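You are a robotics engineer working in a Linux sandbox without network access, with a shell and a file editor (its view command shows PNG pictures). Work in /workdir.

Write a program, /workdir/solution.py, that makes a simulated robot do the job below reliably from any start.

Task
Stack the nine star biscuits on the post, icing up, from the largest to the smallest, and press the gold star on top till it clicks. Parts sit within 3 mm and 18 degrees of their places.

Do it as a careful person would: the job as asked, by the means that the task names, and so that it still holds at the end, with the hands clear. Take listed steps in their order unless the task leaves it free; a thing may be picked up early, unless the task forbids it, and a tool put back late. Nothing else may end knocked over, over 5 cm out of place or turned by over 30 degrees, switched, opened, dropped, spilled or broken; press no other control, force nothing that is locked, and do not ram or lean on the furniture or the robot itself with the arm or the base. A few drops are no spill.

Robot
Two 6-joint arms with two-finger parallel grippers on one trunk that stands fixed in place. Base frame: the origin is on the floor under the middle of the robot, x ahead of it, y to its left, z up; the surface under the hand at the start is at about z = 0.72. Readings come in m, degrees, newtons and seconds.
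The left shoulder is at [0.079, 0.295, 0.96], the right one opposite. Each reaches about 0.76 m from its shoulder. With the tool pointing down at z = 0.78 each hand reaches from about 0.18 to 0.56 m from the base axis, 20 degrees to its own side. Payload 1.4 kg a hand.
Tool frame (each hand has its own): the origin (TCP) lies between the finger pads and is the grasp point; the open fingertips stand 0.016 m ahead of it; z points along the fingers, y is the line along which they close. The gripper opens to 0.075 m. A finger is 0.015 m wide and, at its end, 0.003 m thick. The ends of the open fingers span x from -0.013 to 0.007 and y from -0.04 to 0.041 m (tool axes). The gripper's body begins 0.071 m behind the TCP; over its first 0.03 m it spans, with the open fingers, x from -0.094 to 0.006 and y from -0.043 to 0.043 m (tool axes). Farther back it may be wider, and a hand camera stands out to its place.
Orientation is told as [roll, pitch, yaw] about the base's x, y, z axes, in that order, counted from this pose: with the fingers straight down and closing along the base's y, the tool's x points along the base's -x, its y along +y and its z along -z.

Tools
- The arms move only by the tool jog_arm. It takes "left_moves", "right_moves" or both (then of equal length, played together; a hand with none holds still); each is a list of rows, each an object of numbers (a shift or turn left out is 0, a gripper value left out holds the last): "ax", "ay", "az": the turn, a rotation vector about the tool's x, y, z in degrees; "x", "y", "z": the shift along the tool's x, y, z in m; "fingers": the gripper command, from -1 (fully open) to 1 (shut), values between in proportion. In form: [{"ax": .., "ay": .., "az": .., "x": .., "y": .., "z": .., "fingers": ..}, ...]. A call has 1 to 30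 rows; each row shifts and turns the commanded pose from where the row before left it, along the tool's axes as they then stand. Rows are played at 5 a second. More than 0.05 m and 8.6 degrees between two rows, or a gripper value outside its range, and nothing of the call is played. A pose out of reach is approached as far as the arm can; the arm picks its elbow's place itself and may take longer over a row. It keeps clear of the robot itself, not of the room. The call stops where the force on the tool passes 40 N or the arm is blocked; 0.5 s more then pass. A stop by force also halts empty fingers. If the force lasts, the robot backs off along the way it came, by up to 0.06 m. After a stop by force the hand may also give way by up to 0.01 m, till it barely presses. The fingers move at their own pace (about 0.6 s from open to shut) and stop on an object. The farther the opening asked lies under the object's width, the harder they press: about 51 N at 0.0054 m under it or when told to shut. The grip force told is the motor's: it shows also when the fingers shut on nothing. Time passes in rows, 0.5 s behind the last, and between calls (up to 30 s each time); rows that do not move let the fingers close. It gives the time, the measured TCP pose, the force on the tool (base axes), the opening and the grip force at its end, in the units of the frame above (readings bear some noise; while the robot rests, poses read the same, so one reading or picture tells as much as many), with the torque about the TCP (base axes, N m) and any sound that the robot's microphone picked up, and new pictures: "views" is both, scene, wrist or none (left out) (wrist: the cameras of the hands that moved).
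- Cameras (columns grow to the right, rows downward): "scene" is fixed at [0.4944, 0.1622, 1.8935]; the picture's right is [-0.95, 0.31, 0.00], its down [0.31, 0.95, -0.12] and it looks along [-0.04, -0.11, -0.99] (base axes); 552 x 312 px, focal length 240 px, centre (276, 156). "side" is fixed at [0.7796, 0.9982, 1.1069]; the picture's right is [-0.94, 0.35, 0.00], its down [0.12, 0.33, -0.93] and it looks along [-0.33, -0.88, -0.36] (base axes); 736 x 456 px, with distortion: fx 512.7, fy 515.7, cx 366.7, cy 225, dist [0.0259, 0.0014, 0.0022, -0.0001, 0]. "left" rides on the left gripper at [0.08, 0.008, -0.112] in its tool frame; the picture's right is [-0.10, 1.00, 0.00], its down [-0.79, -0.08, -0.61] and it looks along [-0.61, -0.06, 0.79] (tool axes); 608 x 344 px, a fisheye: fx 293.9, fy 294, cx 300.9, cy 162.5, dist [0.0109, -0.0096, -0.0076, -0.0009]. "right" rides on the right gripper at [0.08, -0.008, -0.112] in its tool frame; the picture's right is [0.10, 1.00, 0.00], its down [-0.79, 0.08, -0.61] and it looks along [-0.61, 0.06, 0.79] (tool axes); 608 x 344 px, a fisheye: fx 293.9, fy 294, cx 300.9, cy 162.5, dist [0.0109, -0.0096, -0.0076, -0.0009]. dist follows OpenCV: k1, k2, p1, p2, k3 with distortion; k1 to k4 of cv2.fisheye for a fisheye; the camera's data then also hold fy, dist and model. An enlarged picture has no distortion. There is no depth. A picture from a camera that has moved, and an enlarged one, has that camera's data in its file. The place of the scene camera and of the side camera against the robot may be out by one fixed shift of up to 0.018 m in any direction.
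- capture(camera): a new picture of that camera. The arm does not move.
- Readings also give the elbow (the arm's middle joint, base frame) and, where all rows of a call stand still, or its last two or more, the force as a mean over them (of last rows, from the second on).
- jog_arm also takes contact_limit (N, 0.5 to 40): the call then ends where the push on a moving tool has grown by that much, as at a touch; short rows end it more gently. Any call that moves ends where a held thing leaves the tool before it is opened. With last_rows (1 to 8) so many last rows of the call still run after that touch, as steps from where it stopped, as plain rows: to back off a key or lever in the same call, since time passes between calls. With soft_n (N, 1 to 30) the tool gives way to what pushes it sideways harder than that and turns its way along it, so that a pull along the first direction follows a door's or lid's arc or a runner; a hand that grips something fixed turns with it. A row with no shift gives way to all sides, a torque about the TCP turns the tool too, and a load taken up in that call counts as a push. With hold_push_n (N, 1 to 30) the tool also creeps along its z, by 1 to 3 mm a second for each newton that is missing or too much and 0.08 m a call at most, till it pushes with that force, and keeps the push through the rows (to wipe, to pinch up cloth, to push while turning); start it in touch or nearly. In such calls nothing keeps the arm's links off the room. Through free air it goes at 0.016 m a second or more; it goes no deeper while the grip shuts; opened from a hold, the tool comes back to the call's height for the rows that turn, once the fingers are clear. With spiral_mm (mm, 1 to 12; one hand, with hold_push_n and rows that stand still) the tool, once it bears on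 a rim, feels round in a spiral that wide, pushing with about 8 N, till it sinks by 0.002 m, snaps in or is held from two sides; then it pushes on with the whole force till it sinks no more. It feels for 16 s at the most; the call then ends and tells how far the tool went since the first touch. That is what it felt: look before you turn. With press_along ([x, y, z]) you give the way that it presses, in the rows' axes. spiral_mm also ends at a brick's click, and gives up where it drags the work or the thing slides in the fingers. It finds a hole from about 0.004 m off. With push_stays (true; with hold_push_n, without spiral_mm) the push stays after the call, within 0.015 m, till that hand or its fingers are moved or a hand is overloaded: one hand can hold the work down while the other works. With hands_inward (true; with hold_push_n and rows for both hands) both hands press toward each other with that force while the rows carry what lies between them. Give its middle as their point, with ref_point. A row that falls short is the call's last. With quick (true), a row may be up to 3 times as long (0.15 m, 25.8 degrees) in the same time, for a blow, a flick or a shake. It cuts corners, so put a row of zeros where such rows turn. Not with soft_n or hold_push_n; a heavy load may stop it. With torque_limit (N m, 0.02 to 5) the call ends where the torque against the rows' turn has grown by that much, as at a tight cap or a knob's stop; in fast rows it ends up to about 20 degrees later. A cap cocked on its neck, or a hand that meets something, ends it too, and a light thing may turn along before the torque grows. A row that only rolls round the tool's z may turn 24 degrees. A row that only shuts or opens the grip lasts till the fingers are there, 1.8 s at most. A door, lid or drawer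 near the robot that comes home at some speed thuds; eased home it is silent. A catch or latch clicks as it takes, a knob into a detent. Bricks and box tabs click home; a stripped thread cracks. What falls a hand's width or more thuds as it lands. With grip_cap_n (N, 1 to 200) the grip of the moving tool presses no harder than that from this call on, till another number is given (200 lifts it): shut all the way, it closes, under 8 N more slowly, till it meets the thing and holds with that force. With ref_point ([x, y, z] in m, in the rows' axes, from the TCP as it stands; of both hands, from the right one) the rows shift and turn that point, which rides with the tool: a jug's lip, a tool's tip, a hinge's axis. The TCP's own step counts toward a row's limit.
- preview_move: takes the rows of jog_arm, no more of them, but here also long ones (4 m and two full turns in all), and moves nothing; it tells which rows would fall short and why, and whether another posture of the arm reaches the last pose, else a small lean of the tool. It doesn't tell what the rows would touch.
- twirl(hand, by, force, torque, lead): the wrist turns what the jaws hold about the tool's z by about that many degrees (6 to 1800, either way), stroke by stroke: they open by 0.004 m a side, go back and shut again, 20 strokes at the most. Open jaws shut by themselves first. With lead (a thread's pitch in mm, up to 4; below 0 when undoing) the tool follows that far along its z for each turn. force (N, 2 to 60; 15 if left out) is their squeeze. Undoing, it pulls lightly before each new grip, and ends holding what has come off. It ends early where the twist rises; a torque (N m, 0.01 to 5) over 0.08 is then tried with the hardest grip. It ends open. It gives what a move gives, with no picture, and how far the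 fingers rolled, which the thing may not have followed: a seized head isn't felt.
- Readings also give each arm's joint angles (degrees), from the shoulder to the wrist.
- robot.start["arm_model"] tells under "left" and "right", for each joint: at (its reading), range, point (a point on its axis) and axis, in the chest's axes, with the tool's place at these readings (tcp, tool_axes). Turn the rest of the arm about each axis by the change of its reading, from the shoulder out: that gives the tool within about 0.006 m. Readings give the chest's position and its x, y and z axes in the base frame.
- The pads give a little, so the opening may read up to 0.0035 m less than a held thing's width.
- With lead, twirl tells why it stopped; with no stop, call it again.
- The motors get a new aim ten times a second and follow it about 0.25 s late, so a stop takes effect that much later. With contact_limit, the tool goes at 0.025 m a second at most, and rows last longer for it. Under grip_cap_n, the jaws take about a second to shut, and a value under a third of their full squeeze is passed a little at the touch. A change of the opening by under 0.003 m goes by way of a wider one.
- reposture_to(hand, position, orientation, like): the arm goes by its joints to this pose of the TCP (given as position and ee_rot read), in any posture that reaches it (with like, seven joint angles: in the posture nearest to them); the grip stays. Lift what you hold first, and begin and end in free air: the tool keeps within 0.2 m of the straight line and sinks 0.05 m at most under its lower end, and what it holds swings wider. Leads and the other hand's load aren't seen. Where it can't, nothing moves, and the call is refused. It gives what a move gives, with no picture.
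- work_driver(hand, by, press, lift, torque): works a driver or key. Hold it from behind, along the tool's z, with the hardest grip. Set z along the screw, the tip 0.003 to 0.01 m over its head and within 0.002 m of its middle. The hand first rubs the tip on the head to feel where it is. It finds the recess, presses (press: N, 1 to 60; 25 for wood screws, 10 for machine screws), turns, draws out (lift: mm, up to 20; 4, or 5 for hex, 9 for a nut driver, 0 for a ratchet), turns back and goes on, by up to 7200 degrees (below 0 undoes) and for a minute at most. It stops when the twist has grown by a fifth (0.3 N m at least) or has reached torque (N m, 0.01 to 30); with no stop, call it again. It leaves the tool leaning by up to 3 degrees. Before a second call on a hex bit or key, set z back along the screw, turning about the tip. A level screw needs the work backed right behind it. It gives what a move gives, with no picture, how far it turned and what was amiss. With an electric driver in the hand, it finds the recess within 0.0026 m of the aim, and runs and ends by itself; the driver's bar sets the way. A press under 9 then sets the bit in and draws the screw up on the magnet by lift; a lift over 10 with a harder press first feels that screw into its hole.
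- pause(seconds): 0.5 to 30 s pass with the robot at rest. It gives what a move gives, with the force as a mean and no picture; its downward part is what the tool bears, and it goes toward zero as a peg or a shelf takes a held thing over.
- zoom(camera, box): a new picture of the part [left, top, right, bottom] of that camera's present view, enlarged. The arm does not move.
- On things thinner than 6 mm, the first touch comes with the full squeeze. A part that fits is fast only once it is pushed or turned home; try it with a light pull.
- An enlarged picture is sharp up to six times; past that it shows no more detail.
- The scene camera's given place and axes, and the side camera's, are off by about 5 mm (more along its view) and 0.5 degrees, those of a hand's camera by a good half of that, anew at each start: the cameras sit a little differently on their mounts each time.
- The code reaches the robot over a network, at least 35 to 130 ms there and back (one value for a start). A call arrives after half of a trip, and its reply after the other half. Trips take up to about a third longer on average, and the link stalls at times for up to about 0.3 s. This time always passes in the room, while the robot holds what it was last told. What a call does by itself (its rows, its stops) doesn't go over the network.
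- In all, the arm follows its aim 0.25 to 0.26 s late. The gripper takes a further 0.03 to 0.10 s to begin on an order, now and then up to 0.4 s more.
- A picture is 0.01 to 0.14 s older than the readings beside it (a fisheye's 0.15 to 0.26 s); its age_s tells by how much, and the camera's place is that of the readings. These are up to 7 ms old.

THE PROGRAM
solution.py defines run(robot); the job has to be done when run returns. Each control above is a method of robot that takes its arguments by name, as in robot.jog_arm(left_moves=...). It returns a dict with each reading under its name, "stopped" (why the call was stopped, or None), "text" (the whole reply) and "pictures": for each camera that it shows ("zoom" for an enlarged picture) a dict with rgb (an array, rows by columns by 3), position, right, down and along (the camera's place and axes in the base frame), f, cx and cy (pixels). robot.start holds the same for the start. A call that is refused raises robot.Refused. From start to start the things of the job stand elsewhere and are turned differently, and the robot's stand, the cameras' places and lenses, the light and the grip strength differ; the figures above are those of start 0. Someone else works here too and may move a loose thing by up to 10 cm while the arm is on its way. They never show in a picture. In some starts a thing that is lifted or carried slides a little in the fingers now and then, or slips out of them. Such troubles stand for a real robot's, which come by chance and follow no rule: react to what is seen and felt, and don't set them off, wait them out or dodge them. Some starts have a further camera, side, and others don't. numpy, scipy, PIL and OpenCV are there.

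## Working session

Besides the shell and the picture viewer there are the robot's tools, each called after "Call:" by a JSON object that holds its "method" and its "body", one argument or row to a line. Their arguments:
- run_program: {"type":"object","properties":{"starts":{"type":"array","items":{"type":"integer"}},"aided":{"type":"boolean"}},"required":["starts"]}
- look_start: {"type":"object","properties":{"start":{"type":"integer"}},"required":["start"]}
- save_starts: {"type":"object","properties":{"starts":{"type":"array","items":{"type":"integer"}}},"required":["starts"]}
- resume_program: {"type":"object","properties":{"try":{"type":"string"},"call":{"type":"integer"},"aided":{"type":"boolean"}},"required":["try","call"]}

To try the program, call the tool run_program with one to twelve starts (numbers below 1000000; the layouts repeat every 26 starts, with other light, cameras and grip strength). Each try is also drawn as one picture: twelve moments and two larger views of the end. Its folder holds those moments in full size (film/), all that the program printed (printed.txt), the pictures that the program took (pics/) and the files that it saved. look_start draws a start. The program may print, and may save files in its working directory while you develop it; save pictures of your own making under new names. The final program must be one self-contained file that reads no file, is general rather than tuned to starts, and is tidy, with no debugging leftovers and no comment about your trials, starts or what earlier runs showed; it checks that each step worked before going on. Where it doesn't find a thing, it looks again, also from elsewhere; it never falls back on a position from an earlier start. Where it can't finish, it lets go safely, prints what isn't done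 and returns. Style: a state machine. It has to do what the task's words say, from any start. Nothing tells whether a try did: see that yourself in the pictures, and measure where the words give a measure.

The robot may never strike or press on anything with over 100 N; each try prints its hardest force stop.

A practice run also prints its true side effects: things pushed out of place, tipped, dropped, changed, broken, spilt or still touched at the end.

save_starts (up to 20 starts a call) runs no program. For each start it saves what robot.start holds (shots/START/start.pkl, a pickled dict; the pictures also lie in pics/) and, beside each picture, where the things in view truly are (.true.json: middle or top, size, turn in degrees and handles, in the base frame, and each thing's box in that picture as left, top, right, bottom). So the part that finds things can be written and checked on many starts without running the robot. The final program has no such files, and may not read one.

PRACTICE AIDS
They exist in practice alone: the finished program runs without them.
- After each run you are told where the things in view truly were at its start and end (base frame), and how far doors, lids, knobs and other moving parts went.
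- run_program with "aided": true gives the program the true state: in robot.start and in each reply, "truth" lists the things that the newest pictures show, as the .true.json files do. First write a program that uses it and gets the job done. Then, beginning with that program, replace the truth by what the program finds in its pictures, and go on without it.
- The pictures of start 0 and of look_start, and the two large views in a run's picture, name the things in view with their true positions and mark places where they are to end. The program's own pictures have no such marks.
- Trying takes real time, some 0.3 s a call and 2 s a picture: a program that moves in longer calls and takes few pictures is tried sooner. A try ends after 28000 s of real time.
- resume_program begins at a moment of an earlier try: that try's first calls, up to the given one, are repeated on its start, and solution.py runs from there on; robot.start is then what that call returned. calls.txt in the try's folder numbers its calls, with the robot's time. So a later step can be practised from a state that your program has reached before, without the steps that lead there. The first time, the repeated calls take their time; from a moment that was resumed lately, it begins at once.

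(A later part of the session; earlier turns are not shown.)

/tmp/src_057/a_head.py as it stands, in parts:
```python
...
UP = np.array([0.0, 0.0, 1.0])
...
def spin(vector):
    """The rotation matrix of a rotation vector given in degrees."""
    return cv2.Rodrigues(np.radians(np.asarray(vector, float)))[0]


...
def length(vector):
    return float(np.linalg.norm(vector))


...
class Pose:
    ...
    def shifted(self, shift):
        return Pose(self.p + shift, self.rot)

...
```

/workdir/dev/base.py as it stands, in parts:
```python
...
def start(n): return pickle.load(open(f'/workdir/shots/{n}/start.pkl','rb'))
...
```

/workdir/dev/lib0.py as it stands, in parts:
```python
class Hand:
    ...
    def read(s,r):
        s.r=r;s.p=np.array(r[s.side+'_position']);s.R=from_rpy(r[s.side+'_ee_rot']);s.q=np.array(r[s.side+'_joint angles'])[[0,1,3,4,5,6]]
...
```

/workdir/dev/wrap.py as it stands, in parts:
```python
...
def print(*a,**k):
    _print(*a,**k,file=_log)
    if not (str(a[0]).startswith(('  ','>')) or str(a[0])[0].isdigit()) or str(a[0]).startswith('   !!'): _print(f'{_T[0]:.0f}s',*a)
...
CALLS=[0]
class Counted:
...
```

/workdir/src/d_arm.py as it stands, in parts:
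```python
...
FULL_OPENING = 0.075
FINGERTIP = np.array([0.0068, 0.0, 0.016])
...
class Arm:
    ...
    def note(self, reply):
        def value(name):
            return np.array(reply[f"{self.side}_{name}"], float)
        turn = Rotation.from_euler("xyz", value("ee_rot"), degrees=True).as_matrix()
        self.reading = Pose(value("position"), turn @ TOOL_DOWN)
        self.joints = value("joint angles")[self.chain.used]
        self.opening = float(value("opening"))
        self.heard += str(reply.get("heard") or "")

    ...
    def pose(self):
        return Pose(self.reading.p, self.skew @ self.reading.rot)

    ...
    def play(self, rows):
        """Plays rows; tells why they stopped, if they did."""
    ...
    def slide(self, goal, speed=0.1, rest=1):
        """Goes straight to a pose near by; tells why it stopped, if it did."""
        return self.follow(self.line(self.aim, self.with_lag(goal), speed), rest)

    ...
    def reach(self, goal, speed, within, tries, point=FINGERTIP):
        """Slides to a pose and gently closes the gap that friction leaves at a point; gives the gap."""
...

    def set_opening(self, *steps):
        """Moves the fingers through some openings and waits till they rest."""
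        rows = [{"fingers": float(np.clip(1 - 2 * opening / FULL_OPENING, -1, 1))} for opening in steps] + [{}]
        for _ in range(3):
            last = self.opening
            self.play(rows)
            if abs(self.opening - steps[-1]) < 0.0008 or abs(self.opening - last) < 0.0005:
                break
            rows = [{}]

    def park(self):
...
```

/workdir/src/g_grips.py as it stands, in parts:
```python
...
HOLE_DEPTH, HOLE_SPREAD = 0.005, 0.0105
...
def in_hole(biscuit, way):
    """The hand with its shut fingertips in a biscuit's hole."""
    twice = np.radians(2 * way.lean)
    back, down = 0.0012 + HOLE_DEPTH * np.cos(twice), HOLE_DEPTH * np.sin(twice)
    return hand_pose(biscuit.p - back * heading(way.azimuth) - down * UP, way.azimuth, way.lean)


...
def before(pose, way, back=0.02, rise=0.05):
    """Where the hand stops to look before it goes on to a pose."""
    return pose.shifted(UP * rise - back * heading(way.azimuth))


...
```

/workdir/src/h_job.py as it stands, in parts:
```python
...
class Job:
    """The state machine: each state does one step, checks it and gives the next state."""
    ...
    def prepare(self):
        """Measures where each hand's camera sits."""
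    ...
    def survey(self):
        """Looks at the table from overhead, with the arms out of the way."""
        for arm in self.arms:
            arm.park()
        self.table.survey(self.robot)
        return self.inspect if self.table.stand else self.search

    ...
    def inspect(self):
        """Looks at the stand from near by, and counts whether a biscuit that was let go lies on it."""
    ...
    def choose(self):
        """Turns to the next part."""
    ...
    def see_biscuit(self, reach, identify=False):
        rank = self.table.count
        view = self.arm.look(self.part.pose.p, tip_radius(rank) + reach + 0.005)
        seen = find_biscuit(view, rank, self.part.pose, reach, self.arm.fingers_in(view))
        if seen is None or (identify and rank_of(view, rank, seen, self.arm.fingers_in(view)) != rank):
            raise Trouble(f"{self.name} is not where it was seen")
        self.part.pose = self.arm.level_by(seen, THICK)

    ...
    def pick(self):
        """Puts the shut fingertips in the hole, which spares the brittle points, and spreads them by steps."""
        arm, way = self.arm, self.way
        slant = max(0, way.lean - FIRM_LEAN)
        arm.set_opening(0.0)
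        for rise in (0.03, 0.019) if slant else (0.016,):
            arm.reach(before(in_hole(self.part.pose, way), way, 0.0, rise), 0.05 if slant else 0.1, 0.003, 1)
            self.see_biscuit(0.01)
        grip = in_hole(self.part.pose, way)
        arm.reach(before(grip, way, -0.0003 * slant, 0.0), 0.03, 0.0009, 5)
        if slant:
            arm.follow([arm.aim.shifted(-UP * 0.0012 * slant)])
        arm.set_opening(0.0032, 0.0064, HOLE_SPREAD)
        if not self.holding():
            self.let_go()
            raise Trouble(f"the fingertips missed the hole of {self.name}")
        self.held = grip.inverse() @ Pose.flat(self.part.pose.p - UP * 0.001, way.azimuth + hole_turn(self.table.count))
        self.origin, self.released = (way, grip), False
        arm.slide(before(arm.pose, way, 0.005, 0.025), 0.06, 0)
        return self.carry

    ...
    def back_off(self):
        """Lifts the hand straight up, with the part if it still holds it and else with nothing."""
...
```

```bash
cd /workdir && grep -h ' carry k=' runs/05[2457]_*/log.txt | awk '{split($3,k,"=");split($6,l,"=");split($9,o,"="); if(k[2]<9) print k[2],l[2],o[2]}' | python3 -c "
import sys,numpy as np
A=np.array([list(map(float,l.split())) for l in sys.stdin])
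for k in range(9): a=A[A[:,0]==k][:,2];print(k,len(a),np.percentile(a,[0,5,25,50,75,95,100]))
for l in sorted(set(A[:,1])): a=A[A[:,1]==l][:,2];print('lean',l,len(a),np.percentile(a,[0,5,25,50,75,95,100]))
"; sed -n 228,240p runs/057_start129/calls.txt; ls runs/057_start129 | grep -v -E 'ov_|look_'
```

```text
0 48 [6.2   6.235 6.5   6.6   6.625 7.    7.4  ]
1 48 [6.3 6.4 6.5 6.6 6.7 7.  7.3]
2 49 [ 6.4   6.5   6.6   6.7   6.9   7.12 10.9 ]
3 49 [ 6.3   6.4   6.5   6.6   6.8   7.24 10.  ]
4 48 [6.3 6.4 6.5 6.6 6.7 7.  7.9]
5 49 [6.4  6.5  6.6  6.7  6.8  7.36 7.6 ]
6 47 [6.3  6.4  6.5  6.6  6.8  6.97 7.4 ]
7 47 [6.3  6.4  6.5  6.6  6.85 7.27 7.7 ]
8 46 [6.4   6.4   6.6   6.7   6.975 7.2   7.7  ]
lean 36.0 10 [6.4   6.445 6.5   6.6   6.6   7.02  7.2  ]
lean 42.0 385 [6.2 6.4 6.5 6.6 6.8 7.2 7.9]
lean 48.0 23 [ 6.3   6.4   6.5   6.6   6.65  7.18 10.9 ]
lean 52.0 13 [ 6.2   6.32  6.5   6.6   6.9   8.44 10.  ]
228 321.0 s jog_arm
229 322.4 s jog_arm
230 322.5 s zoom
231 324.3 s jog_arm
232 325.3 s jog_arm
233 326.9 s jog_arm
234 328.1 s jog_arm
235 329.4 s jog_arm
236 330.8 s jog_arm
237 336.3 s jog_arm
238 336.4 s capture
239 336.5 s zoom
240 336.7 s zoom
calls.txt
film
film.png
log.txt
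moves.pkl
pics
printed.txt
solution.py
```

```bash
cd /workdir && cp solution.py /tmp/sol_057.py && cat > /tmp/sp_head.py <<'E'
import numpy as np
def fing(o): return {'fingers':float(np.clip(1-2*o/0.075,-1,1))}
def show(l,r):
    print(l,r['t'],'open',r['left_opening'],'grip',r['left_finger_force'],'F',r['left_wrist_force'],np.round(np.array(r['left_position'])*1000,1),r.get('heard'))
def go(robot,l,*os,**k):
    r=robot.jog_arm(left_moves=[{} if o is None else fing(o/1000) for o in os],**k);show(l,r);return r
E
cat /tmp/sp_head.py - > solution.py <<'E'
def run(robot):
    show('start',robot.start)
    go(robot,'same',3.2,6.4,10.5,None)
E
```

```text
(no output)
```

Call:
{"method": "resume_program", "body": {
  "try": "057_start129",
  "call": 232
}}

```text
start 129: the program ran to its end; ended at 327 s after 1 calls; force stops 0; side effects: star biscuit9 is still touched; picture: runs/058_start129/film.png
truly, at the start (base frame, m): iced star biscuit middle [0.689, 0.036, 0.726], turned -57.0 degrees; iced star biscuit middle [0.517, 0.472, 0.73], turned -25.0 degrees; iced star biscuit middle [0.62, 0.264, 0.73], turned -65.0 degrees; iced star biscuit middle [0.474, -0.182, 0.73], turned -158.0 degrees; iced star biscuit middle [0.534, -0.32, 0.73], turned 45.0 degrees; iced star biscuit middle [0.33, 0.181, 0.726], turned 114.0 degrees; iced star biscuit middle [0.619, 0.391, 0.73], turned -58.0 degrees; iced star biscuit middle [0.324, -0.193, 0.726], turned -100.0 degrees; iced star biscuit middle [0.514, 0.206, 0.73], turned -78.0 degrees; gold star finial middle [0.548, -0.46, 0.743], turned -36.0 degrees; biscuit tree stand middle [0.47, 0.08, 0.79], turned -90.0 degrees; baking sheet middle [0.567, 0.358, 0.724], turned -84.0 degrees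; baking sheet middle [0.531, -0.203, 0.724], turned -92.0 degrees
truly, at the end (base frame, m): iced star biscuit middle [0.47, 0.08, 0.742], turned -87.0 degrees; iced star biscuit middle [0.47, 0.08, 0.754], turned -89.0 degrees; iced star biscuit middle [0.47, 0.08, 0.766], turned -90.0 degrees; iced star biscuit middle [0.47, 0.08, 0.778], turned -150.0 degrees; iced star biscuit middle [0.47, 0.08, 0.79], turned 89.0 degrees; iced star biscuit middle [0.47, 0.08, 0.802], turned 90.0 degrees; iced star biscuit middle [0.47, 0.08, 0.814], turned -88.0 degrees; iced star biscuit middle [0.47, 0.079, 0.826], turned -30.0 degrees; iced star biscuit middle [0.519, 0.204, 0.73], turned -77.0 degrees; gold star finial middle [0.548, -0.46, 0.743], turned -36.0 degrees; biscuit tree stand middle [0.47, 0.08, 0.79], turned -90.0 degrees; baking sheet middle [0.567, 0.358, 0.724], turned -84.0 degrees; baking sheet middle [0.531, -0.203, 0.724], turned -92.0 degrees
start 325.3 open 0.0 grip 45.4 F [0.4, 0.0, 0.5] [507.9 202.2 754. ] None
same 326.7 open 0.007 grip 0.1 F [-0.3, 0.4, 1.4] [510.8 201.4 757.3] None
```

```bash
cd /workdir && cat /tmp/sp_head.py - > solution.py <<'E'
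def run(robot):
    show('start',robot.start)
    go(robot,'direct',10.5,None)
E
```

```text
(no output)
```

Call:
{"method": "resume_program", "body": {
  "try": "057_start129",
  "call": 232
}}

```text
start 129: the program ran to its end; ended at 327 s after 1 calls; force stops 0; side effects: star biscuit9 broken; bit~0/6 is still touched; picture: runs/059_start129/film.png
truly, at the start (base frame, m): iced star biscuit middle [0.689, 0.036, 0.726], turned -57.0 degrees; iced star biscuit middle [0.517, 0.472, 0.73], turned -25.0 degrees; iced star biscuit middle [0.62, 0.264, 0.73], turned -65.0 degrees; iced star biscuit middle [0.474, -0.182, 0.73], turned -158.0 degrees; iced star biscuit middle [0.534, -0.32, 0.73], turned 45.0 degrees; iced star biscuit middle [0.33, 0.181, 0.726], turned 114.0 degrees; iced star biscuit middle [0.619, 0.391, 0.73], turned -58.0 degrees; iced star biscuit middle [0.324, -0.193, 0.726], turned -100.0 degrees; iced star biscuit middle [0.514, 0.206, 0.73], turned -78.0 degrees; gold star finial middle [0.548, -0.46, 0.743], turned -36.0 degrees; biscuit tree stand middle [0.47, 0.08, 0.79], turned -90.0 degrees; baking sheet middle [0.567, 0.358, 0.724], turned -84.0 degrees; baking sheet middle [0.531, -0.203, 0.724], turned -92.0 degrees
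truly, at the end (base frame, m): iced star biscuit middle [0.47, 0.08, 0.742], turned -87.0 degrees; iced star biscuit middle [0.47, 0.08, 0.754], turned -89.0 degrees; iced star biscuit middle [0.47, 0.08, 0.766], turned -90.0 degrees; iced star biscuit middle [0.47, 0.08, 0.778], turned -150.0 degrees; iced star biscuit middle [0.47, 0.08, 0.79], turned 89.0 degrees; iced star biscuit middle [0.47, 0.08, 0.802], turned 90.0 degrees; iced star biscuit middle [0.47, 0.08, 0.814], turned -88.0 degrees; iced star biscuit middle [0.47, 0.079, 0.826], turned -30.0 degrees; iced star biscuit middle [4.65, 4.85, -59.994], turned -79.0 degrees; gold star finial middle [0.548, -0.46, 0.743], turned -36.0 degrees; biscuit tree stand middle [0.47, 0.08, 0.79], turned -90.0 degrees; baking sheet middle [0.568, 0.358, 0.724], turned -84.0 degrees; baking sheet middle [0.531, -0.203, 0.724], turned -92.0 degrees
start 325.3 open 0.0 grip 45.4 F [0.4, 0.0, 0.5] [507.9 202.2 754. ] None
direct 326.5 open 0.0101 grip 0.4 F [-0.9, 0.3, 4.6] [516.1 198.3 762.9] crash
```

```bash
cd /workdir && cat /tmp/sp_head.py - > solution.py <<'E'
def run(robot):
    show('start',robot.start)
    go(robot,'6.4',6.4,None)
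    go(robot,'10.5',10.5,None)
    for o in (13.6,17,21,30):
        r=go(robot,str(o),o,None)
        if r.get('heard'): break
E
```

```text
(no output)
```

Call:
{"method": "resume_program", "body": {
  "try": "057_start129",
  "call": 232
}}

```text
start 129: the program ran to its end; ended at 332 s after 6 calls; force stops 0; side effects: star biscuit9 broken; bit~0/6 is still touched; picture: runs/060_start129/film.png
truly, at the start (base frame, m): iced star biscuit middle [0.689, 0.036, 0.726], turned -57.0 degrees; iced star biscuit middle [0.517, 0.472, 0.73], turned -25.0 degrees; iced star biscuit middle [0.62, 0.264, 0.73], turned -65.0 degrees; iced star biscuit middle [0.474, -0.182, 0.73], turned -158.0 degrees; iced star biscuit middle [0.534, -0.32, 0.73], turned 45.0 degrees; iced star biscuit middle [0.33, 0.181, 0.726], turned 114.0 degrees; iced star biscuit middle [0.619, 0.391, 0.73], turned -58.0 degrees; iced star biscuit middle [0.324, -0.193, 0.726], turned -100.0 degrees; iced star biscuit middle [0.514, 0.206, 0.73], turned -78.0 degrees; gold star finial middle [0.548, -0.46, 0.743], turned -36.0 degrees; biscuit tree stand middle [0.47, 0.08, 0.79], turned -90.0 degrees; baking sheet middle [0.567, 0.358, 0.724], turned -84.0 degrees; baking sheet middle [0.531, -0.203, 0.724], turned -92.0 degrees
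truly, at the end (base frame, m): iced star biscuit middle [0.47, 0.08, 0.742], turned -87.0 degrees; iced star biscuit middle [0.47, 0.08, 0.754], turned -89.0 degrees; iced star biscuit middle [0.47, 0.08, 0.766], turned -90.0 degrees; iced star biscuit middle [0.47, 0.08, 0.778], turned -150.0 degrees; iced star biscuit middle [0.47, 0.08, 0.79], turned 89.0 degrees; iced star biscuit middle [0.47, 0.08, 0.802], turned 90.0 degrees; iced star biscuit middle [0.47, 0.08, 0.814], turned -88.0 degrees; iced star biscuit middle [0.47, 0.079, 0.826], turned -30.0 degrees; iced star biscuit middle [4.65, 4.85, -59.994], turned -79.0 degrees; gold star finial middle [0.548, -0.46, 0.743], turned -36.0 degrees; biscuit tree stand middle [0.47, 0.08, 0.79], turned -90.0 degrees; baking sheet middle [0.568, 0.358, 0.724], turned -84.0 degrees; baking sheet middle [0.531, -0.203, 0.724], turned -92.0 degrees
start 325.3 open 0.0 grip 45.4 F [0.4, 0.0, 0.5] [507.9 202.2 754. ] None
6.4 326.5 open 0.0061 grip 0.1 F [-0.9, 0.2, 4.5] [516.2 198.3 763. ] crash
10.5 327.8 open 0.0101 grip 0.0 F [0.8, 0.0, 1.2] [516.3 198.6 763.2] None
13.6 328.8 open 0.0141 grip 0.1 F [0.3, -0.9, 1.1] [516.6 199.3 762.9] None
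17 329.8 open 0.0169 grip 0.1 F [0.0, -0.1, 1.7] [516.9 199.4 762.9] None
21 330.8 open 0.0211 grip 0.0 F [0.4, 0.0, 1.7] [517.1 199.8 762.9] None
30 332.0 open 0.03 grip 0.1 F [-0.4, 0.3, 2.4] [517.3 199.9 763. ] None
```

```bash
cd /workdir && cat /tmp/sp_head.py - > solution.py <<'E'
def run(robot):
    show('start',robot.start)
    for o in (3.2,6.4,10.5,13.6,17,21,30):
        r=go(robot,str(o),o,None)
        if r.get('heard'): break
E
```

```text
(no output)
```

Call:
{"method": "resume_program", "body": {
  "try": "057_start129",
  "call": 232
}}

```text
start 129: the program ran to its end; ended at 352 s after 7 calls; force stops 0; side effects: star biscuit9 is still touched; picture: runs/061_start129/film.png
truly, at the start (base frame, m): iced star biscuit middle [0.689, 0.036, 0.726], turned -57.0 degrees; iced star biscuit middle [0.517, 0.472, 0.73], turned -25.0 degrees; iced star biscuit middle [0.62, 0.264, 0.73], turned -65.0 degrees; iced star biscuit middle [0.474, -0.182, 0.73], turned -158.0 degrees; iced star biscuit middle [0.534, -0.32, 0.73], turned 45.0 degrees; iced star biscuit middle [0.33, 0.181, 0.726], turned 114.0 degrees; iced star biscuit middle [0.619, 0.391, 0.73], turned -58.0 degrees; iced star biscuit middle [0.324, -0.193, 0.726], turned -100.0 degrees; iced star biscuit middle [0.514, 0.206, 0.73], turned -78.0 degrees; gold star finial middle [0.548, -0.46, 0.743], turned -36.0 degrees; biscuit tree stand middle [0.47, 0.08, 0.79], turned -90.0 degrees; baking sheet middle [0.567, 0.358, 0.724], turned -84.0 degrees; baking sheet middle [0.531, -0.203, 0.724], turned -92.0 degrees
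truly, at the end (base frame, m): iced star biscuit middle [0.47, 0.08, 0.742], turned -87.0 degrees; iced star biscuit middle [0.47, 0.08, 0.754], turned -89.0 degrees; iced star biscuit middle [0.47, 0.08, 0.766], turned -90.0 degrees; iced star biscuit middle [0.47, 0.08, 0.778], turned -150.0 degrees; iced star biscuit middle [0.47, 0.08, 0.79], turned 89.0 degrees; iced star biscuit middle [0.47, 0.08, 0.802], turned 90.0 degrees; iced star biscuit middle [0.47, 0.08, 0.814], turned -88.0 degrees; iced star biscuit middle [0.47, 0.079, 0.826], turned -30.0 degrees; iced star biscuit middle [0.518, 0.203, 0.73], turned -78.0 degrees; gold star finial middle [0.548, -0.46, 0.743], turned -36.0 degrees; biscuit tree stand middle [0.47, 0.08, 0.79], turned -90.0 degrees; baking sheet middle [0.567, 0.358, 0.724], turned -84.0 degrees; baking sheet middle [0.531, -0.203, 0.724], turned -92.0 degrees
start 325.3 open 0.0 grip 45.4 F [0.4, 0.0, 0.5] [507.9 202.2 754. ] None
3.2 326.8 open 0.004 grip 0.1 F [-0.1, 0.4, 1.3] [509.4 201.5 755.8] None
6.4 327.9 open 0.0059 grip 0.2 F [0.0, 0.8, 0.9] [509.8 201.4 756. ] None
10.5 329.1 open 0.0065 grip 0.1 F [0.3, 0.4, 0.8] [510.1 201.7 755.8] None
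13.6 334.9 open 0.0068 grip 0.0 F [-1.3, 0.6, 0.1] [510.2 201.5 756. ] None
17 340.7 open 0.007 grip 0.1 F [0.3, 0.0, 1.9] [510.4 201.8 756.1] None
21 346.6 open 0.007 grip 0.1 F [-0.2, 0.6, 2.4] [510.5 201.4 756.2] None
30 352.4 open 0.0072 grip 0.0 F [-0.6, 0.7, 2.0] [510.7 201.5 756.5] None
```

```bash
cd /workdir && cat /tmp/sp_head.py - > solution.py <<'E'
def run(robot):
    show('start',robot.start)
    go(robot,'5.0',5.0,None)
E
```

```text
(no output)
```

Call:
{"method": "resume_program", "body": {
  "try": "057_start129",
  "call": 232
}}

```text
start 129: the program ran to its end; ended at 327 s after 1 calls; force stops 0; side effects: star biscuit9 is still touched; picture: runs/062_start129/film.png
truly, at the start (base frame, m): iced star biscuit middle [0.689, 0.036, 0.726], turned -57.0 degrees; iced star biscuit middle [0.517, 0.472, 0.73], turned -25.0 degrees; iced star biscuit middle [0.62, 0.264, 0.73], turned -65.0 degrees; iced star biscuit middle [0.474, -0.182, 0.73], turned -158.0 degrees; iced star biscuit middle [0.534, -0.32, 0.73], turned 45.0 degrees; iced star biscuit middle [0.33, 0.181, 0.726], turned 114.0 degrees; iced star biscuit middle [0.619, 0.391, 0.73], turned -58.0 degrees; iced star biscuit middle [0.324, -0.193, 0.726], turned -100.0 degrees; iced star biscuit middle [0.514, 0.206, 0.73], turned -78.0 degrees; gold star finial middle [0.548, -0.46, 0.743], turned -36.0 degrees; biscuit tree stand middle [0.47, 0.08, 0.79], turned -90.0 degrees; baking sheet middle [0.567, 0.358, 0.724], turned -84.0 degrees; baking sheet middle [0.531, -0.203, 0.724], turned -92.0 degrees
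truly, at the end (base frame, m): iced star biscuit middle [0.47, 0.08, 0.742], turned -87.0 degrees; iced star biscuit middle [0.47, 0.08, 0.754], turned -89.0 degrees; iced star biscuit middle [0.47, 0.08, 0.766], turned -90.0 degrees; iced star biscuit middle [0.47, 0.08, 0.778], turned -150.0 degrees; iced star biscuit middle [0.47, 0.08, 0.79], turned 89.0 degrees; iced star biscuit middle [0.47, 0.08, 0.802], turned 90.0 degrees; iced star biscuit middle [0.47, 0.08, 0.814], turned -88.0 degrees; iced star biscuit middle [0.47, 0.079, 0.826], turned -30.0 degrees; iced star biscuit middle [0.517, 0.204, 0.73], turned -79.0 degrees; gold star finial middle [0.548, -0.46, 0.743], turned -36.0 degrees; biscuit tree stand middle [0.47, 0.08, 0.79], turned -90.0 degrees; baking sheet middle [0.567, 0.358, 0.724], turned -84.0 degrees; baking sheet middle [0.531, -0.203, 0.724], turned -92.0 degrees
start 325.3 open 0.0 grip 45.4 F [0.4, 0.0, 0.5] [507.9 202.2 754. ] None
5.0 326.9 open 0.0 grip 12.5 F [0.2, 0.2, 1.4] [509.5 201.3 755.4] None
```

```bash
cd /workdir && cat /tmp/sp_head.py - > solution.py <<'E'
def run(robot):
    show('start',robot.start)
    r=go(robot,'5.0',5.0,None);print(r['text'][:900])
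    for i in range(3): show('pause',robot.pause(seconds=0.5))
    go(robot,'rest',None)
    r=robot.jog_arm(left_moves=[{'z':-0.02,'x':0.015},{}]);show('up',r)
    for o in (5.0,3.2,3.2,3.2,5.0,5.0,4.0,4.0):
        go(robot,'shut',0,None)
        go(robot,str(o),o,None)
E
```

```text
(no output)
```

Call:
{"method": "resume_program", "body": {
  "try": "057_start129",
  "call": 232
}}

```text
start 129: the program ran to its end; ended at 353 s after 22 calls; force stops 0; side effects: star biscuit9 is still touched; picture: runs/063_start129/film.png
truly, at the start (base frame, m): iced star biscuit middle [0.689, 0.036, 0.726], turned -57.0 degrees; iced star biscuit middle [0.517, 0.472, 0.73], turned -25.0 degrees; iced star biscuit middle [0.62, 0.264, 0.73], turned -65.0 degrees; iced star biscuit middle [0.474, -0.182, 0.73], turned -158.0 degrees; iced star biscuit middle [0.534, -0.32, 0.73], turned 45.0 degrees; iced star biscuit middle [0.33, 0.181, 0.726], turned 114.0 degrees; iced star biscuit middle [0.619, 0.391, 0.73], turned -58.0 degrees; iced star biscuit middle [0.324, -0.193, 0.726], turned -100.0 degrees; iced star biscuit middle [0.514, 0.206, 0.73], turned -78.0 degrees; gold star finial middle [0.548, -0.46, 0.743], turned -36.0 degrees; biscuit tree stand middle [0.47, 0.08, 0.79], turned -90.0 degrees; baking sheet middle [0.567, 0.358, 0.724], turned -84.0 degrees; baking sheet middle [0.531, -0.203, 0.724], turned -92.0 degrees
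truly, at the end (base frame, m): iced star biscuit middle [0.47, 0.08, 0.742], turned -87.0 degrees; iced star biscuit middle [0.47, 0.08, 0.754], turned -89.0 degrees; iced star biscuit middle [0.47, 0.08, 0.766], turned -90.0 degrees; iced star biscuit middle [0.47, 0.08, 0.778], turned -150.0 degrees; iced star biscuit middle [0.47, 0.08, 0.79], turned 89.0 degrees; iced star biscuit middle [0.47, 0.08, 0.802], turned 90.0 degrees; iced star biscuit middle [0.47, 0.08, 0.814], turned -88.0 degrees; iced star biscuit middle [0.47, 0.079, 0.826], turned -30.0 degrees; iced star biscuit middle [0.495, 0.208, 0.73], turned -82.0 degrees; gold star finial middle [0.548, -0.46, 0.743], turned -36.0 degrees; biscuit tree stand middle [0.47, 0.08, 0.79], turned -90.0 degrees; baking sheet middle [0.565, 0.357, 0.724], turned -85.0 degrees; baking sheet middle [0.531, -0.203, 0.724], turned -92.0 degrees
.0, 0.5] [507.9 202.2 754. ] None
5.0 326.9 open 0.0 grip 12.5 F [0.2, 0.2, 1.4] [509.5 201.3 755.4] None
t: 326.9
left_position: [0.5095, 0.2013, 0.7554]
left_ee_rot: [-3.3, -45.3, -11.9]
left_wrist_force: [0.2, 0.2, 1.4]
left_mean force: [0.12, -0.01, 1.06]
left_moment: [0.02, 0.01, 0.03]
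left_opening: 0.0
left_finger_force: 12.5
left_joint angles: [11.0, 38.3, 0.0, 122.6, -26.2, 86.0, -0.6]
left_elbow: [0.2402, 0.2649, 1.1671]
right_position: [0.0987, -0.5498, 0.9889]
right_ee_rot: [-1.8, -17.4, -79.6]
right_wrist_force: [0.1, -0.8, 0.6]
right_mean force: [0.01, -0.08, 0.12]
right_moment: [-0.02, 0.01, -0.03]
right_opening: 0.0021
right_finger_force: 0.0
right_joint angles: [-79.9, -10.7, 0.0, 111.8, 61.5, 91.7, -0.4]
right_elbow: [0.0549, -0.271, 1.2191]
left joints allow a turn about the tool's z of: [120.0, -120.0]
chest position: [-0.0001, -0.0001, 0.96]
chest axes: [[1.0, 0.0, 0.0], [0.0, 1.0, 0.0], [0.0, 0.0, 1.0]]
pause 328.0 open 0.0 grip 14.2 F [-0.3, 0.4, 0.6] [508.4 201.7 754.8] None
pause 329.1 open 0.0046 grip 0.3 F [0.2, 0.7, 0.9] [509.3 201.7 755.5] None
pause 330.2 open 0.0046 grip 0.0 F [-0.6, 0.5, 0.1] [509.2 201.7 755.4] None
rest 331.1 open 0.0046 grip 0.1 F [0.1, -0.1, 0.8] [509.2 201.7 755.4] None
up 332.1 open 0.0046 grip 0.0 F [1.0, 0.3, 0.5] [488.3 206.5 756.3] None
shut 333.3 open 0.0 grip 45.4 F [0.4, 0.4, 0.0] [487.6 206.7 755.9] None
5.0 334.9 open 0.0061 grip 0.0 F [0.2, -0.1, 0.9] [487.7 206.4 757.1] None
shut 336.1 open 0.0 grip 45.6 F [0.0, 0.1, 0.4] [487.1 206.7 756.7] None
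3.2 337.4 open 0.004 grip 0.1 F [-0.7, 0.3, -0.7] [486.9 206.8 756.5] None
shut 338.4 open 0.0 grip 45.1 F [0.3, 0.5, -0.2] [486.  207.  755.7] None
3.2 339.6 open 0.004 grip 0.0 F [0.6, 0.4, 0.7] [487.2 207.1 756.5] None
shut 340.6 open 0.0 grip 45.0 F [-0.4, -0.5, 0.1] [486.  206.9 755.8] None
3.2 342.3 open 0.004 grip 0.1 F [0.5, 0.6, -0.2] [486.9 207.  756.2] None
shut 343.3 open 0.0 grip 45.6 F [-0.7, 1.0, 0.3] [485.6 207.2 755.4] None
5.0 344.9 open 0.0061 grip 0.1 F [0.9, -0.4, 0.2] [487.1 207.5 756.8] None
shut 346.1 open 0.0 grip 45.8 F [0.8, 0.5, -0.4] [486.9 207.3 756.6] None
5.0 347.9 open 0.0059 grip 0.0 F [0.1, 0.2, -0.1] [486.8 207.4 756.6] None
shut 348.9 open 0.0 grip 45.7 F [-0.4, 0.4, 0.0] [486.7 207.4 756.5] None
4.0 350.1 open 0.004 grip 0.0 F [0.3, -0.4, 0.3] [486.6 207.2 756.2] None
shut 351.3 open 0.0 grip 45.4 F [0.0, 0.5, -0.1] [485.5 207.3 755.5] None
4.0 352.5 open 0.004 grip 0.2 F [1.5, 0.1, 0.0] [486.8 207.2 756.5] None
```

```bash
cd /workdir && python3 - <<'E'
def sub(p,a,b):
    s=open(p).read();assert s.count(a)==1,(p,a);open(p,'w').write(s.replace(a,b))
sub('src/d_arm.py','''    def set_opening(self, *steps):
        """Moves the fingers through some openings and waits till they rest."""
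        rows = [{"fingers": float(np.clip(1 - 2 * opening / FULL_OPENING, -1, 1))} for opening in steps] + [{}]
        for _ in range(3):
            last = self.opening
            self.play(rows)
            if abs(self.opening - steps[-1]) < 0.0008 or abs(self.opening - last) < 0.0005:
                break
            rows = [{}]
''','''    def set_opening(self, opening):
        """Moves the fingers and waits till they are there, or rest against something."""
        rows = [{"fingers": float(np.clip(1 - 2 * opening / FULL_OPENING, -1, 1))}, {}]
        for _ in range(5):
            last = self.opening
            self.play(rows)
            late = opening > self.opening and self.squeeze > 5
            if not late and (abs(self.opening - opening) < 0.001 or abs(self.opening - last) < 0.0005):
                break
            rows = [{}]
''')
sub('src/d_arm.py','''        self.opening = float(value("opening"))
''','''        self.opening, self.squeeze = float(value("opening")), float(value("finger_force"))
''')
sub('src/h_job.py','''        arm.set_opening(0.0032, 0.0064, HOLE_SPREAD)
''','''        for opening in (0.0032, 0.0064, HOLE_SPREAD):
            arm.set_opening(opening)
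''')
E
cat > dev/x9.py <<'E'
VARS={'fast':(0.0064,0.0105),'steps':(0.0032,0.0064,0.0105),'steps7':(0.0032,0.0072,0.0105)}
def run(robot):
    rng=np.random.default_rng(int(robot.start['left_position'][0]*1e4))
    J=Job(Counted(robot));J.prepare();J.survey();J.inspect()
    out=open('stress.txt','w',buffering=1);tot={v:[0,0] for v in VARS};n=0
    allb=list(J.table.biscuits)
    for rank in (8,7,6,5):
        J.table.biscuits=list(allb);J.table.count=rank;J.tries=0
        try:
            J.part=min(allb,key=lambda p:abs(p.rank-rank));J.table.next_part=lambda:J.part
            s=J.choose()
            while s==J.approach: s=s()
            if s!=J.pick or J.way.lean>44: continue
            arm,way=J.arm,J.way;fr=spin(-UP*way.azimuth);home=J.part.pose.p.copy()
            arm.set_opening(0.0)
            for cyc in range(45):
                if n>=60: break
                n+=1
                arm.slide(before(in_hole(J.part.pose, way), way, 0.0, 0.016), 0.1)
                J.see_biscuit(0.01)
                if length(J.part.pose.p-home)>0.02: break
                g=in_hole(J.part.pose, way)
                off=np.array([rng.uniform(-3,0.5),rng.uniform(-1,1),rng.uniform(-2.5,0)])/1000
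                arm.heard=''
                arm.slide(g.shifted(fr.T@np.array([0.002,0,0.001])),0.03)
                arm.reach(g.shifted(fr.T@off),0.03,0.0012,1)
                pre=arm.heard
                v=list(VARS)[rng.choice(3,p=(0.3,0.4,0.3))]
                at=fr@(arm.pose(FINGERTIP)-g(FINGERTIP))*1000;tr=[]
                for o in VARS[v]:
                    c=CALLS[0];p0=arm.pose.p;arm.set_opening(o);tr.append(f'{arm.opening*1000:.1f}/{CALLS[0]-c}/{(arm.pose.p[2]-p0[2])*1000:.1f}'+'!'*('crash' in arm.heard))
                broke='crash' in arm.heard
                _print(v,rank,way.lean,*np.round(at,1),*tr,int(broke),int(bool(pre)),file=out)
                tot[v][0]+=1;tot[v][1]+=broke
                arm.set_opening(0.0)
                if broke: break
            arm.slide(arm.pose.shifted(UP*0.03))
        except Trouble as e:
            print('   trouble',e);J.back_off()
    print('result',tot)
E
dev/build.sh dev/wrap.py dev/x9.py
```

```text
(no output)
```

Call:
{"method": "run_program", "body": {
  "starts": [129,81,55,121,124,128]
}}

```text
start 129: the program ran to its end; ended at 778 s after 576 calls; force stops 0; side effects: none; picture: runs/064_start129/film.png
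truly, at the start (base frame, m): iced star biscuit middle [0.689, 0.036, 0.726], turned -57.0 degrees; iced star biscuit middle [0.517, 0.472, 0.73], turned -25.0 degrees; iced star biscuit middle [0.62, 0.264, 0.73], turned -65.0 degrees; iced star biscuit middle [0.474, -0.182, 0.73], turned -158.0 degrees; iced star biscuit middle [0.534, -0.32, 0.73], turned 45.0 degrees; iced star biscuit middle [0.33, 0.181, 0.726], turned 114.0 degrees; iced star biscuit middle [0.619, 0.391, 0.73], turned -58.0 degrees; iced star biscuit middle [0.324, -0.193, 0.726], turned -100.0 degrees; iced star biscuit middle [0.514, 0.206, 0.73], turned -78.0 degrees; gold star finial middle [0.548, -0.46, 0.743], turned -36.0 degrees; biscuit tree stand middle [0.47, 0.08, 0.79], turned -90.0 degrees; baking sheet middle [0.567, 0.358, 0.724], turned -84.0 degrees; baking sheet middle [0.531, -0.203, 0.724], turned -92.0 degrees
truly, at the end (base frame, m): iced star biscuit middle [0.689, 0.036, 0.726], turned -57.0 degrees; iced star biscuit middle [0.517, 0.472, 0.73], turned -25.0 degrees; iced star biscuit middle [0.62, 0.264, 0.73], turned -65.0 degrees; iced star biscuit middle [0.474, -0.182, 0.73], turned -158.0 degrees; iced star biscuit middle [0.534, -0.32, 0.73], turned 45.0 degrees; iced star biscuit middle [0.329, 0.177, 0.726], turned 114.0 degrees; iced star biscuit middle [0.605, 0.379, 0.73], turned -58.0 degrees; iced star biscuit middle [0.312, -0.177, 0.726], turned -102.0 degrees; iced star biscuit middle [0.498, 0.198, 0.73], turned -83.0 degrees; gold star finial middle [0.548, -0.46, 0.743], turned -36.0 degrees; biscuit tree stand middle [0.47, 0.08, 0.79], turned -90.0 degrees; baking sheet middle [0.567, 0.358, 0.724], turned -84.0 degrees; baking sheet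 middle [0.531, -0.203, 0.724], turned -92.0 degrees
778s result {'fast': [24, 0], 'steps': [18, 0], 'steps7': [15, 0]}

start 81: the program ran to its end; ended at 746 s after 566 calls; force stops 0; side effects: none; picture: runs/064_start81/film.png
truly, at the start (base frame, m): iced star biscuit middle [0.556, -0.18, 0.73], turned -70.0 degrees; iced star biscuit middle [0.394, 0.379, 0.73], turned -38.0 degrees; iced star biscuit middle [0.422, 0.134, 0.73], turned 36.0 degrees; iced star biscuit middle [0.568, -0.332, 0.73], turned -43.0 degrees; iced star biscuit middle [0.356, -0.346, 0.726], turned -120.0 degrees; iced star biscuit middle [0.674, 0.022, 0.726], turned 40.0 degrees; iced star biscuit middle [0.475, 0.276, 0.73], turned -71.0 degrees; iced star biscuit middle [0.303, -0.09, 0.726], turned -120.0 degrees; iced star biscuit middle [0.332, 0.219, 0.73], turned -89.0 degrees; gold star finial middle [0.684, -0.49, 0.743], turned 171.0 degrees; baking sheet middle [0.416, 0.256, 0.724], turned -98.0 degrees; biscuit tree stand middle [0.47, -0.02, 0.79], turned -90.0 degrees; baking sheet middle [0.52, -0.295, 0.724], turned -90.0 degrees
truly, at the end (base frame, m): iced star biscuit middle [0.556, -0.18, 0.73], turned -70.0 degrees; iced star biscuit middle [0.393, 0.379, 0.73], turned -39.0 degrees; iced star biscuit middle [0.421, 0.134, 0.73], turned 36.0 degrees; iced star biscuit middle [0.568, -0.332, 0.73], turned -43.0 degrees; iced star biscuit middle [0.356, -0.346, 0.726], turned -120.0 degrees; iced star biscuit middle [0.674, 0.022, 0.726], turned 40.0 degrees; iced star biscuit middle [0.458, 0.264, 0.73], turned -72.0 degrees; iced star biscuit middle [0.283, -0.09, 0.726], turned -120.0 degrees; iced star biscuit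 middle [0.322, 0.201, 0.73], turned -97.0 degrees; gold star finial middle [0.684, -0.49, 0.743], turned 171.0 degrees; biscuit tree stand middle [0.47, -0.02, 0.79], turned -90.0 degrees; baking sheet middle [0.415, 0.256, 0.724], turned -98.0 degrees; baking sheet middle [0.52, -0.295, 0.724], turned -90.0 degrees
746s result {'fast': [17, 0], 'steps': [21, 0], 'steps7': [18, 0]}

start 55: the program ran to its end; ended at 805 s after 588 calls; force stops 0; side effects: none; picture: runs/064_start55/film.png
truly, at the start (base frame, m): iced star biscuit middle [0.556, -0.18, 0.73], turned -70.0 degrees; iced star biscuit middle [0.394, 0.379, 0.73], turned -38.0 degrees; iced star biscuit middle [0.422, 0.134, 0.73], turned 36.0 degrees; iced star biscuit middle [0.568, -0.332, 0.73], turned -43.0 degrees; iced star biscuit middle [0.356, -0.346, 0.726], turned -120.0 degrees; iced star biscuit middle [0.674, 0.022, 0.726], turned 40.0 degrees; iced star biscuit middle [0.475, 0.276, 0.73], turned -71.0 degrees; iced star biscuit middle [0.303, -0.09, 0.726], turned -120.0 degrees; iced star biscuit middle [0.332, 0.219, 0.73], turned -89.0 degrees; gold star finial middle [0.684, -0.49, 0.743], turned 171.0 degrees; baking sheet middle [0.416, 0.256, 0.724], turned -98.0 degrees; biscuit tree stand middle [0.47, -0.02, 0.79], turned -90.0 degrees; baking sheet middle [0.52, -0.295, 0.724], turned -90.0 degrees
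truly, at the end (base frame, m): iced star biscuit middle [0.556, -0.18, 0.73], turned -70.0 degrees; iced star biscuit middle [0.393, 0.379, 0.73], turned -39.0 degrees; iced star biscuit middle [0.421, 0.134, 0.73], turned 36.0 degrees; iced star biscuit middle [0.568, -0.332, 0.73], turned -43.0 degrees; iced star biscuit middle [0.356, -0.346, 0.726], turned -120.0 degrees; iced star biscuit middle [0.674, 0.022, 0.726], turned 40.0 degrees; iced star biscuit middle [0.457, 0.276, 0.73], turned -71.0 degrees; iced star biscuit middle [0.283, -0.092, 0.726], turned -120.0 degrees; iced star biscuit middle [0.322, 0.2, 0.73], turned -94.0 degrees; gold star finial middle [0.684, -0.49, 0.743], turned 171.0 degrees; biscuit tree stand middle [0.47, -0.02, 0.79], turned -90.0 degrees; baking sheet middle [0.415, 0.256, 0.724], turned -98.0 degrees; baking sheet middle [0.52, -0.295, 0.724], turned -90.0 degrees
805s result {'fast': [20, 0], 'steps': [20, 0], 'steps7': [18, 0]}

start 121: the program ran to its end; ended at 767 s after 575 calls; force stops 1, the hardest at 40 N; side effects: star biscuit6 broken; star biscuit8 broken; picture: runs/064_start121/film.png
truly, at the start (base frame, m): iced star biscuit middle [0.581, -0.072, 0.73], turned -72.0 degrees; iced star biscuit middle [0.53, 0.48, 0.73], turned -29.0 degrees; iced star biscuit middle [0.57, 0.225, 0.73], turned -161.0 degrees; iced star biscuit middle [0.589, -0.225, 0.73], turned -44.0 degrees; iced star biscuit middle [0.486, -0.315, 0.73], turned -39.0 degrees; iced star biscuit middle [0.517, 0.348, 0.73], turned -65.0 degrees; iced star biscuit middle [0.626, 0.391, 0.73], turned -62.0 degrees; iced star biscuit middle [0.355, 0.017, 0.726], turned 148.0 degrees; iced star biscuit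 middle [0.325, 0.138, 0.726], turned 114.0 degrees; gold star finial middle [0.524, -0.448, 0.743], turned -178.0 degrees; biscuit tree stand middle [0.47, 0.08, 0.79], turned -90.0 degrees; baking sheet middle [0.571, 0.362, 0.724], turned -89.0 degrees; cake pillar middle [0.445, -0.845, 0.794], turned -90.0 degrees; baking sheet middle [0.542, -0.186, 0.724], turned -92.0 degrees; cake pillar middle [0.445, -0.895, 0.794], turned -90.0 degrees
truly, at the end (base frame, m): iced star biscuit middle [0.581, -0.072, 0.73], turned -72.0 degrees; iced star biscuit middle [0.53, 0.479, 0.73], turned -29.0 degrees; iced star biscuit middle [0.57, 0.225, 0.73], turned -161.0 degrees; iced star biscuit middle [0.589, -0.225, 0.73], turned -44.0 degrees; iced star biscuit middle [0.486, -0.315, 0.73], turned -39.0 degrees; iced star biscuit middle [1.65, 4.85, -59.994], turned -66.0 degrees; iced star biscuit middle [0.612, 0.377, 0.73], turned -63.0 degrees; iced star biscuit middle [3.65, 4.85, -59.994], turned 151.0 degrees; iced star biscuit middle [0.312, 0.123, 0.726], turned 114.0 degrees; gold star finial middle [0.524, -0.448, 0.743], turned -178.0 degrees; baking sheet middle [0.572, 0.361, 0.724], turned -89.0 degrees; biscuit tree stand middle [0.47, 0.08, 0.79], turned -90.0 degrees
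463s    !! crash None
763s    !! crash stopped in row 1 (left hand): the force on the tool passed its limit at 40 N (the readings are from after the stop); the commanded pose is now the measured one
767s result {'fast': [23, 1], 'steps': [17, 0], 'steps7': [18, 1]}

start 124: the program ran to its end; ended at 781 s after 528 calls; force stops 0; side effects: none; picture: runs/064_start124/film.png
truly, at the start (base frame, m): iced star biscuit middle [0.47, -0.073, 0.73], turned -71.0 degrees; iced star biscuit middle [0.534, 0.481, 0.73], turned -35.0 degrees; iced star biscuit middle [0.6, 0.258, 0.73], turned -75.0 degrees; iced star biscuit middle [0.479, -0.225, 0.73], turned -44.0 degrees; iced star biscuit middle [0.378, -0.317, 0.73], turned -39.0 degrees; iced star biscuit middle [0.509, 0.352, 0.73], turned -71.0 degrees; iced star biscuit middle [0.621, 0.383, 0.73], turned -68.0 degrees; iced star biscuit middle [0.417, -0.484, 0.726], turned 110.0 degrees; iced star biscuit middle [0.345, 0.19, 0.726], turned -47.0 degrees; gold star finial middle [0.625, -0.379, 0.743], turned 21.0 degrees; baking sheet middle [0.432, -0.188, 0.724], turned -91.0 degrees; cake pillar middle [0.445, -0.845, 0.794], turned -90.0 degrees; baking sheet middle [0.564, 0.359, 0.724], turned -94.0 degrees; cake pillar middle [0.445, -0.895, 0.794], turned -90.0 degrees
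truly, at the end (base frame, m): iced star biscuit middle [0.47, -0.073, 0.73], turned -71.0 degrees; iced star biscuit middle [0.535, 0.481, 0.73], turned -35.0 degrees; iced star biscuit middle [0.6, 0.258, 0.73], turned -75.0 degrees; iced star biscuit middle [0.479, -0.225, 0.73], turned -44.0 degrees; iced star biscuit middle [0.378, -0.317, 0.73], turned -39.0 degrees; iced star biscuit middle [0.501, 0.332, 0.73], turned -70.0 degrees; iced star biscuit middle [0.607, 0.368, 0.73], turned -69.0 degrees; iced star biscuit middle [0.41, -0.464, 0.726], turned 109.0 degrees; iced star biscuit middle [0.271, 0.147, 0.726], turned -47.0 degrees; gold star finial middle [0.625, -0.379, 0.743], turned 21.0 degrees; baking sheet middle [0.564, 0.359, 0.724], turned -94.0 degrees; biscuit tree stand middle [0.47, 0.08, 0.79], turned -90.0 degrees
781s result {'fast': [21, 0], 'steps': [18, 0], 'steps7': [13, 0]}

start 128: the program ran to its end; ended at 580 s after 435 calls; force stops 0; side effects: none; picture: runs/064_start128/film.png
truly, at the start (base frame, m): iced star biscuit middle [0.497, -0.088, 0.73], turned 89.0 degrees; iced star biscuit middle [0.481, 0.474, 0.73], turned -31.0 degrees; iced star biscuit middle [0.563, 0.257, 0.73], turned -71.0 degrees; iced star biscuit middle [0.416, -0.29, 0.73], turned 174.0 degrees; iced star biscuit middle [0.295, -0.333, 0.726], turned -42.0 degrees; iced star biscuit middle [0.346, 0.245, 0.726], turned 75.0 degrees; iced star biscuit middle [0.596, 0.379, 0.73], turned -90.0 degrees; iced star biscuit middle [0.383, -0.193, 0.73], turned -67.0 degrees; iced star biscuit middle [0.596, 0.106, 0.726], turned -43.0 degrees; gold star finial middle [0.605, -0.438, 0.743], turned -39.0 degrees;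 biscuit tree stand middle [0.47, 0.08, 0.79], turned -90.0 degrees; baking sheet middle [0.446, -0.214, 0.724], turned -89.0 degrees; baking sheet middle [0.52, 0.355, 0.724], turned -90.0 degrees
truly, at the end (base frame, m): iced star biscuit middle [0.496, -0.088, 0.73], turned 89.0 degrees; iced star biscuit middle [0.481, 0.474, 0.73], turned -31.0 degrees; iced star biscuit middle [0.563, 0.257, 0.73], turned -71.0 degrees; iced star biscuit middle [0.416, -0.29, 0.73], turned 174.0 degrees; iced star biscuit middle [0.295, -0.333, 0.726], turned -42.0 degrees; iced star biscuit middle [0.352, 0.185, 0.726], turned 75.0 degrees; iced star biscuit middle [0.576, 0.375, 0.73], turned -89.0 degrees; iced star biscuit middle [0.367, -0.18, 0.73], turned -67.0 degrees; iced star biscuit middle [0.576, 0.103, 0.726], turned -42.0 degrees; gold star finial middle [0.605, -0.438, 0.743], turned -39.0 degrees; baking sheet middle [0.52, 0.355, 0.724], turned -90.0 degrees; biscuit tree stand middle [0.47, 0.08, 0.79], turned -90.0 degrees
580s result {'fast': [6, 0], 'steps': [20, 0], 'steps7': [14, 0]}
```

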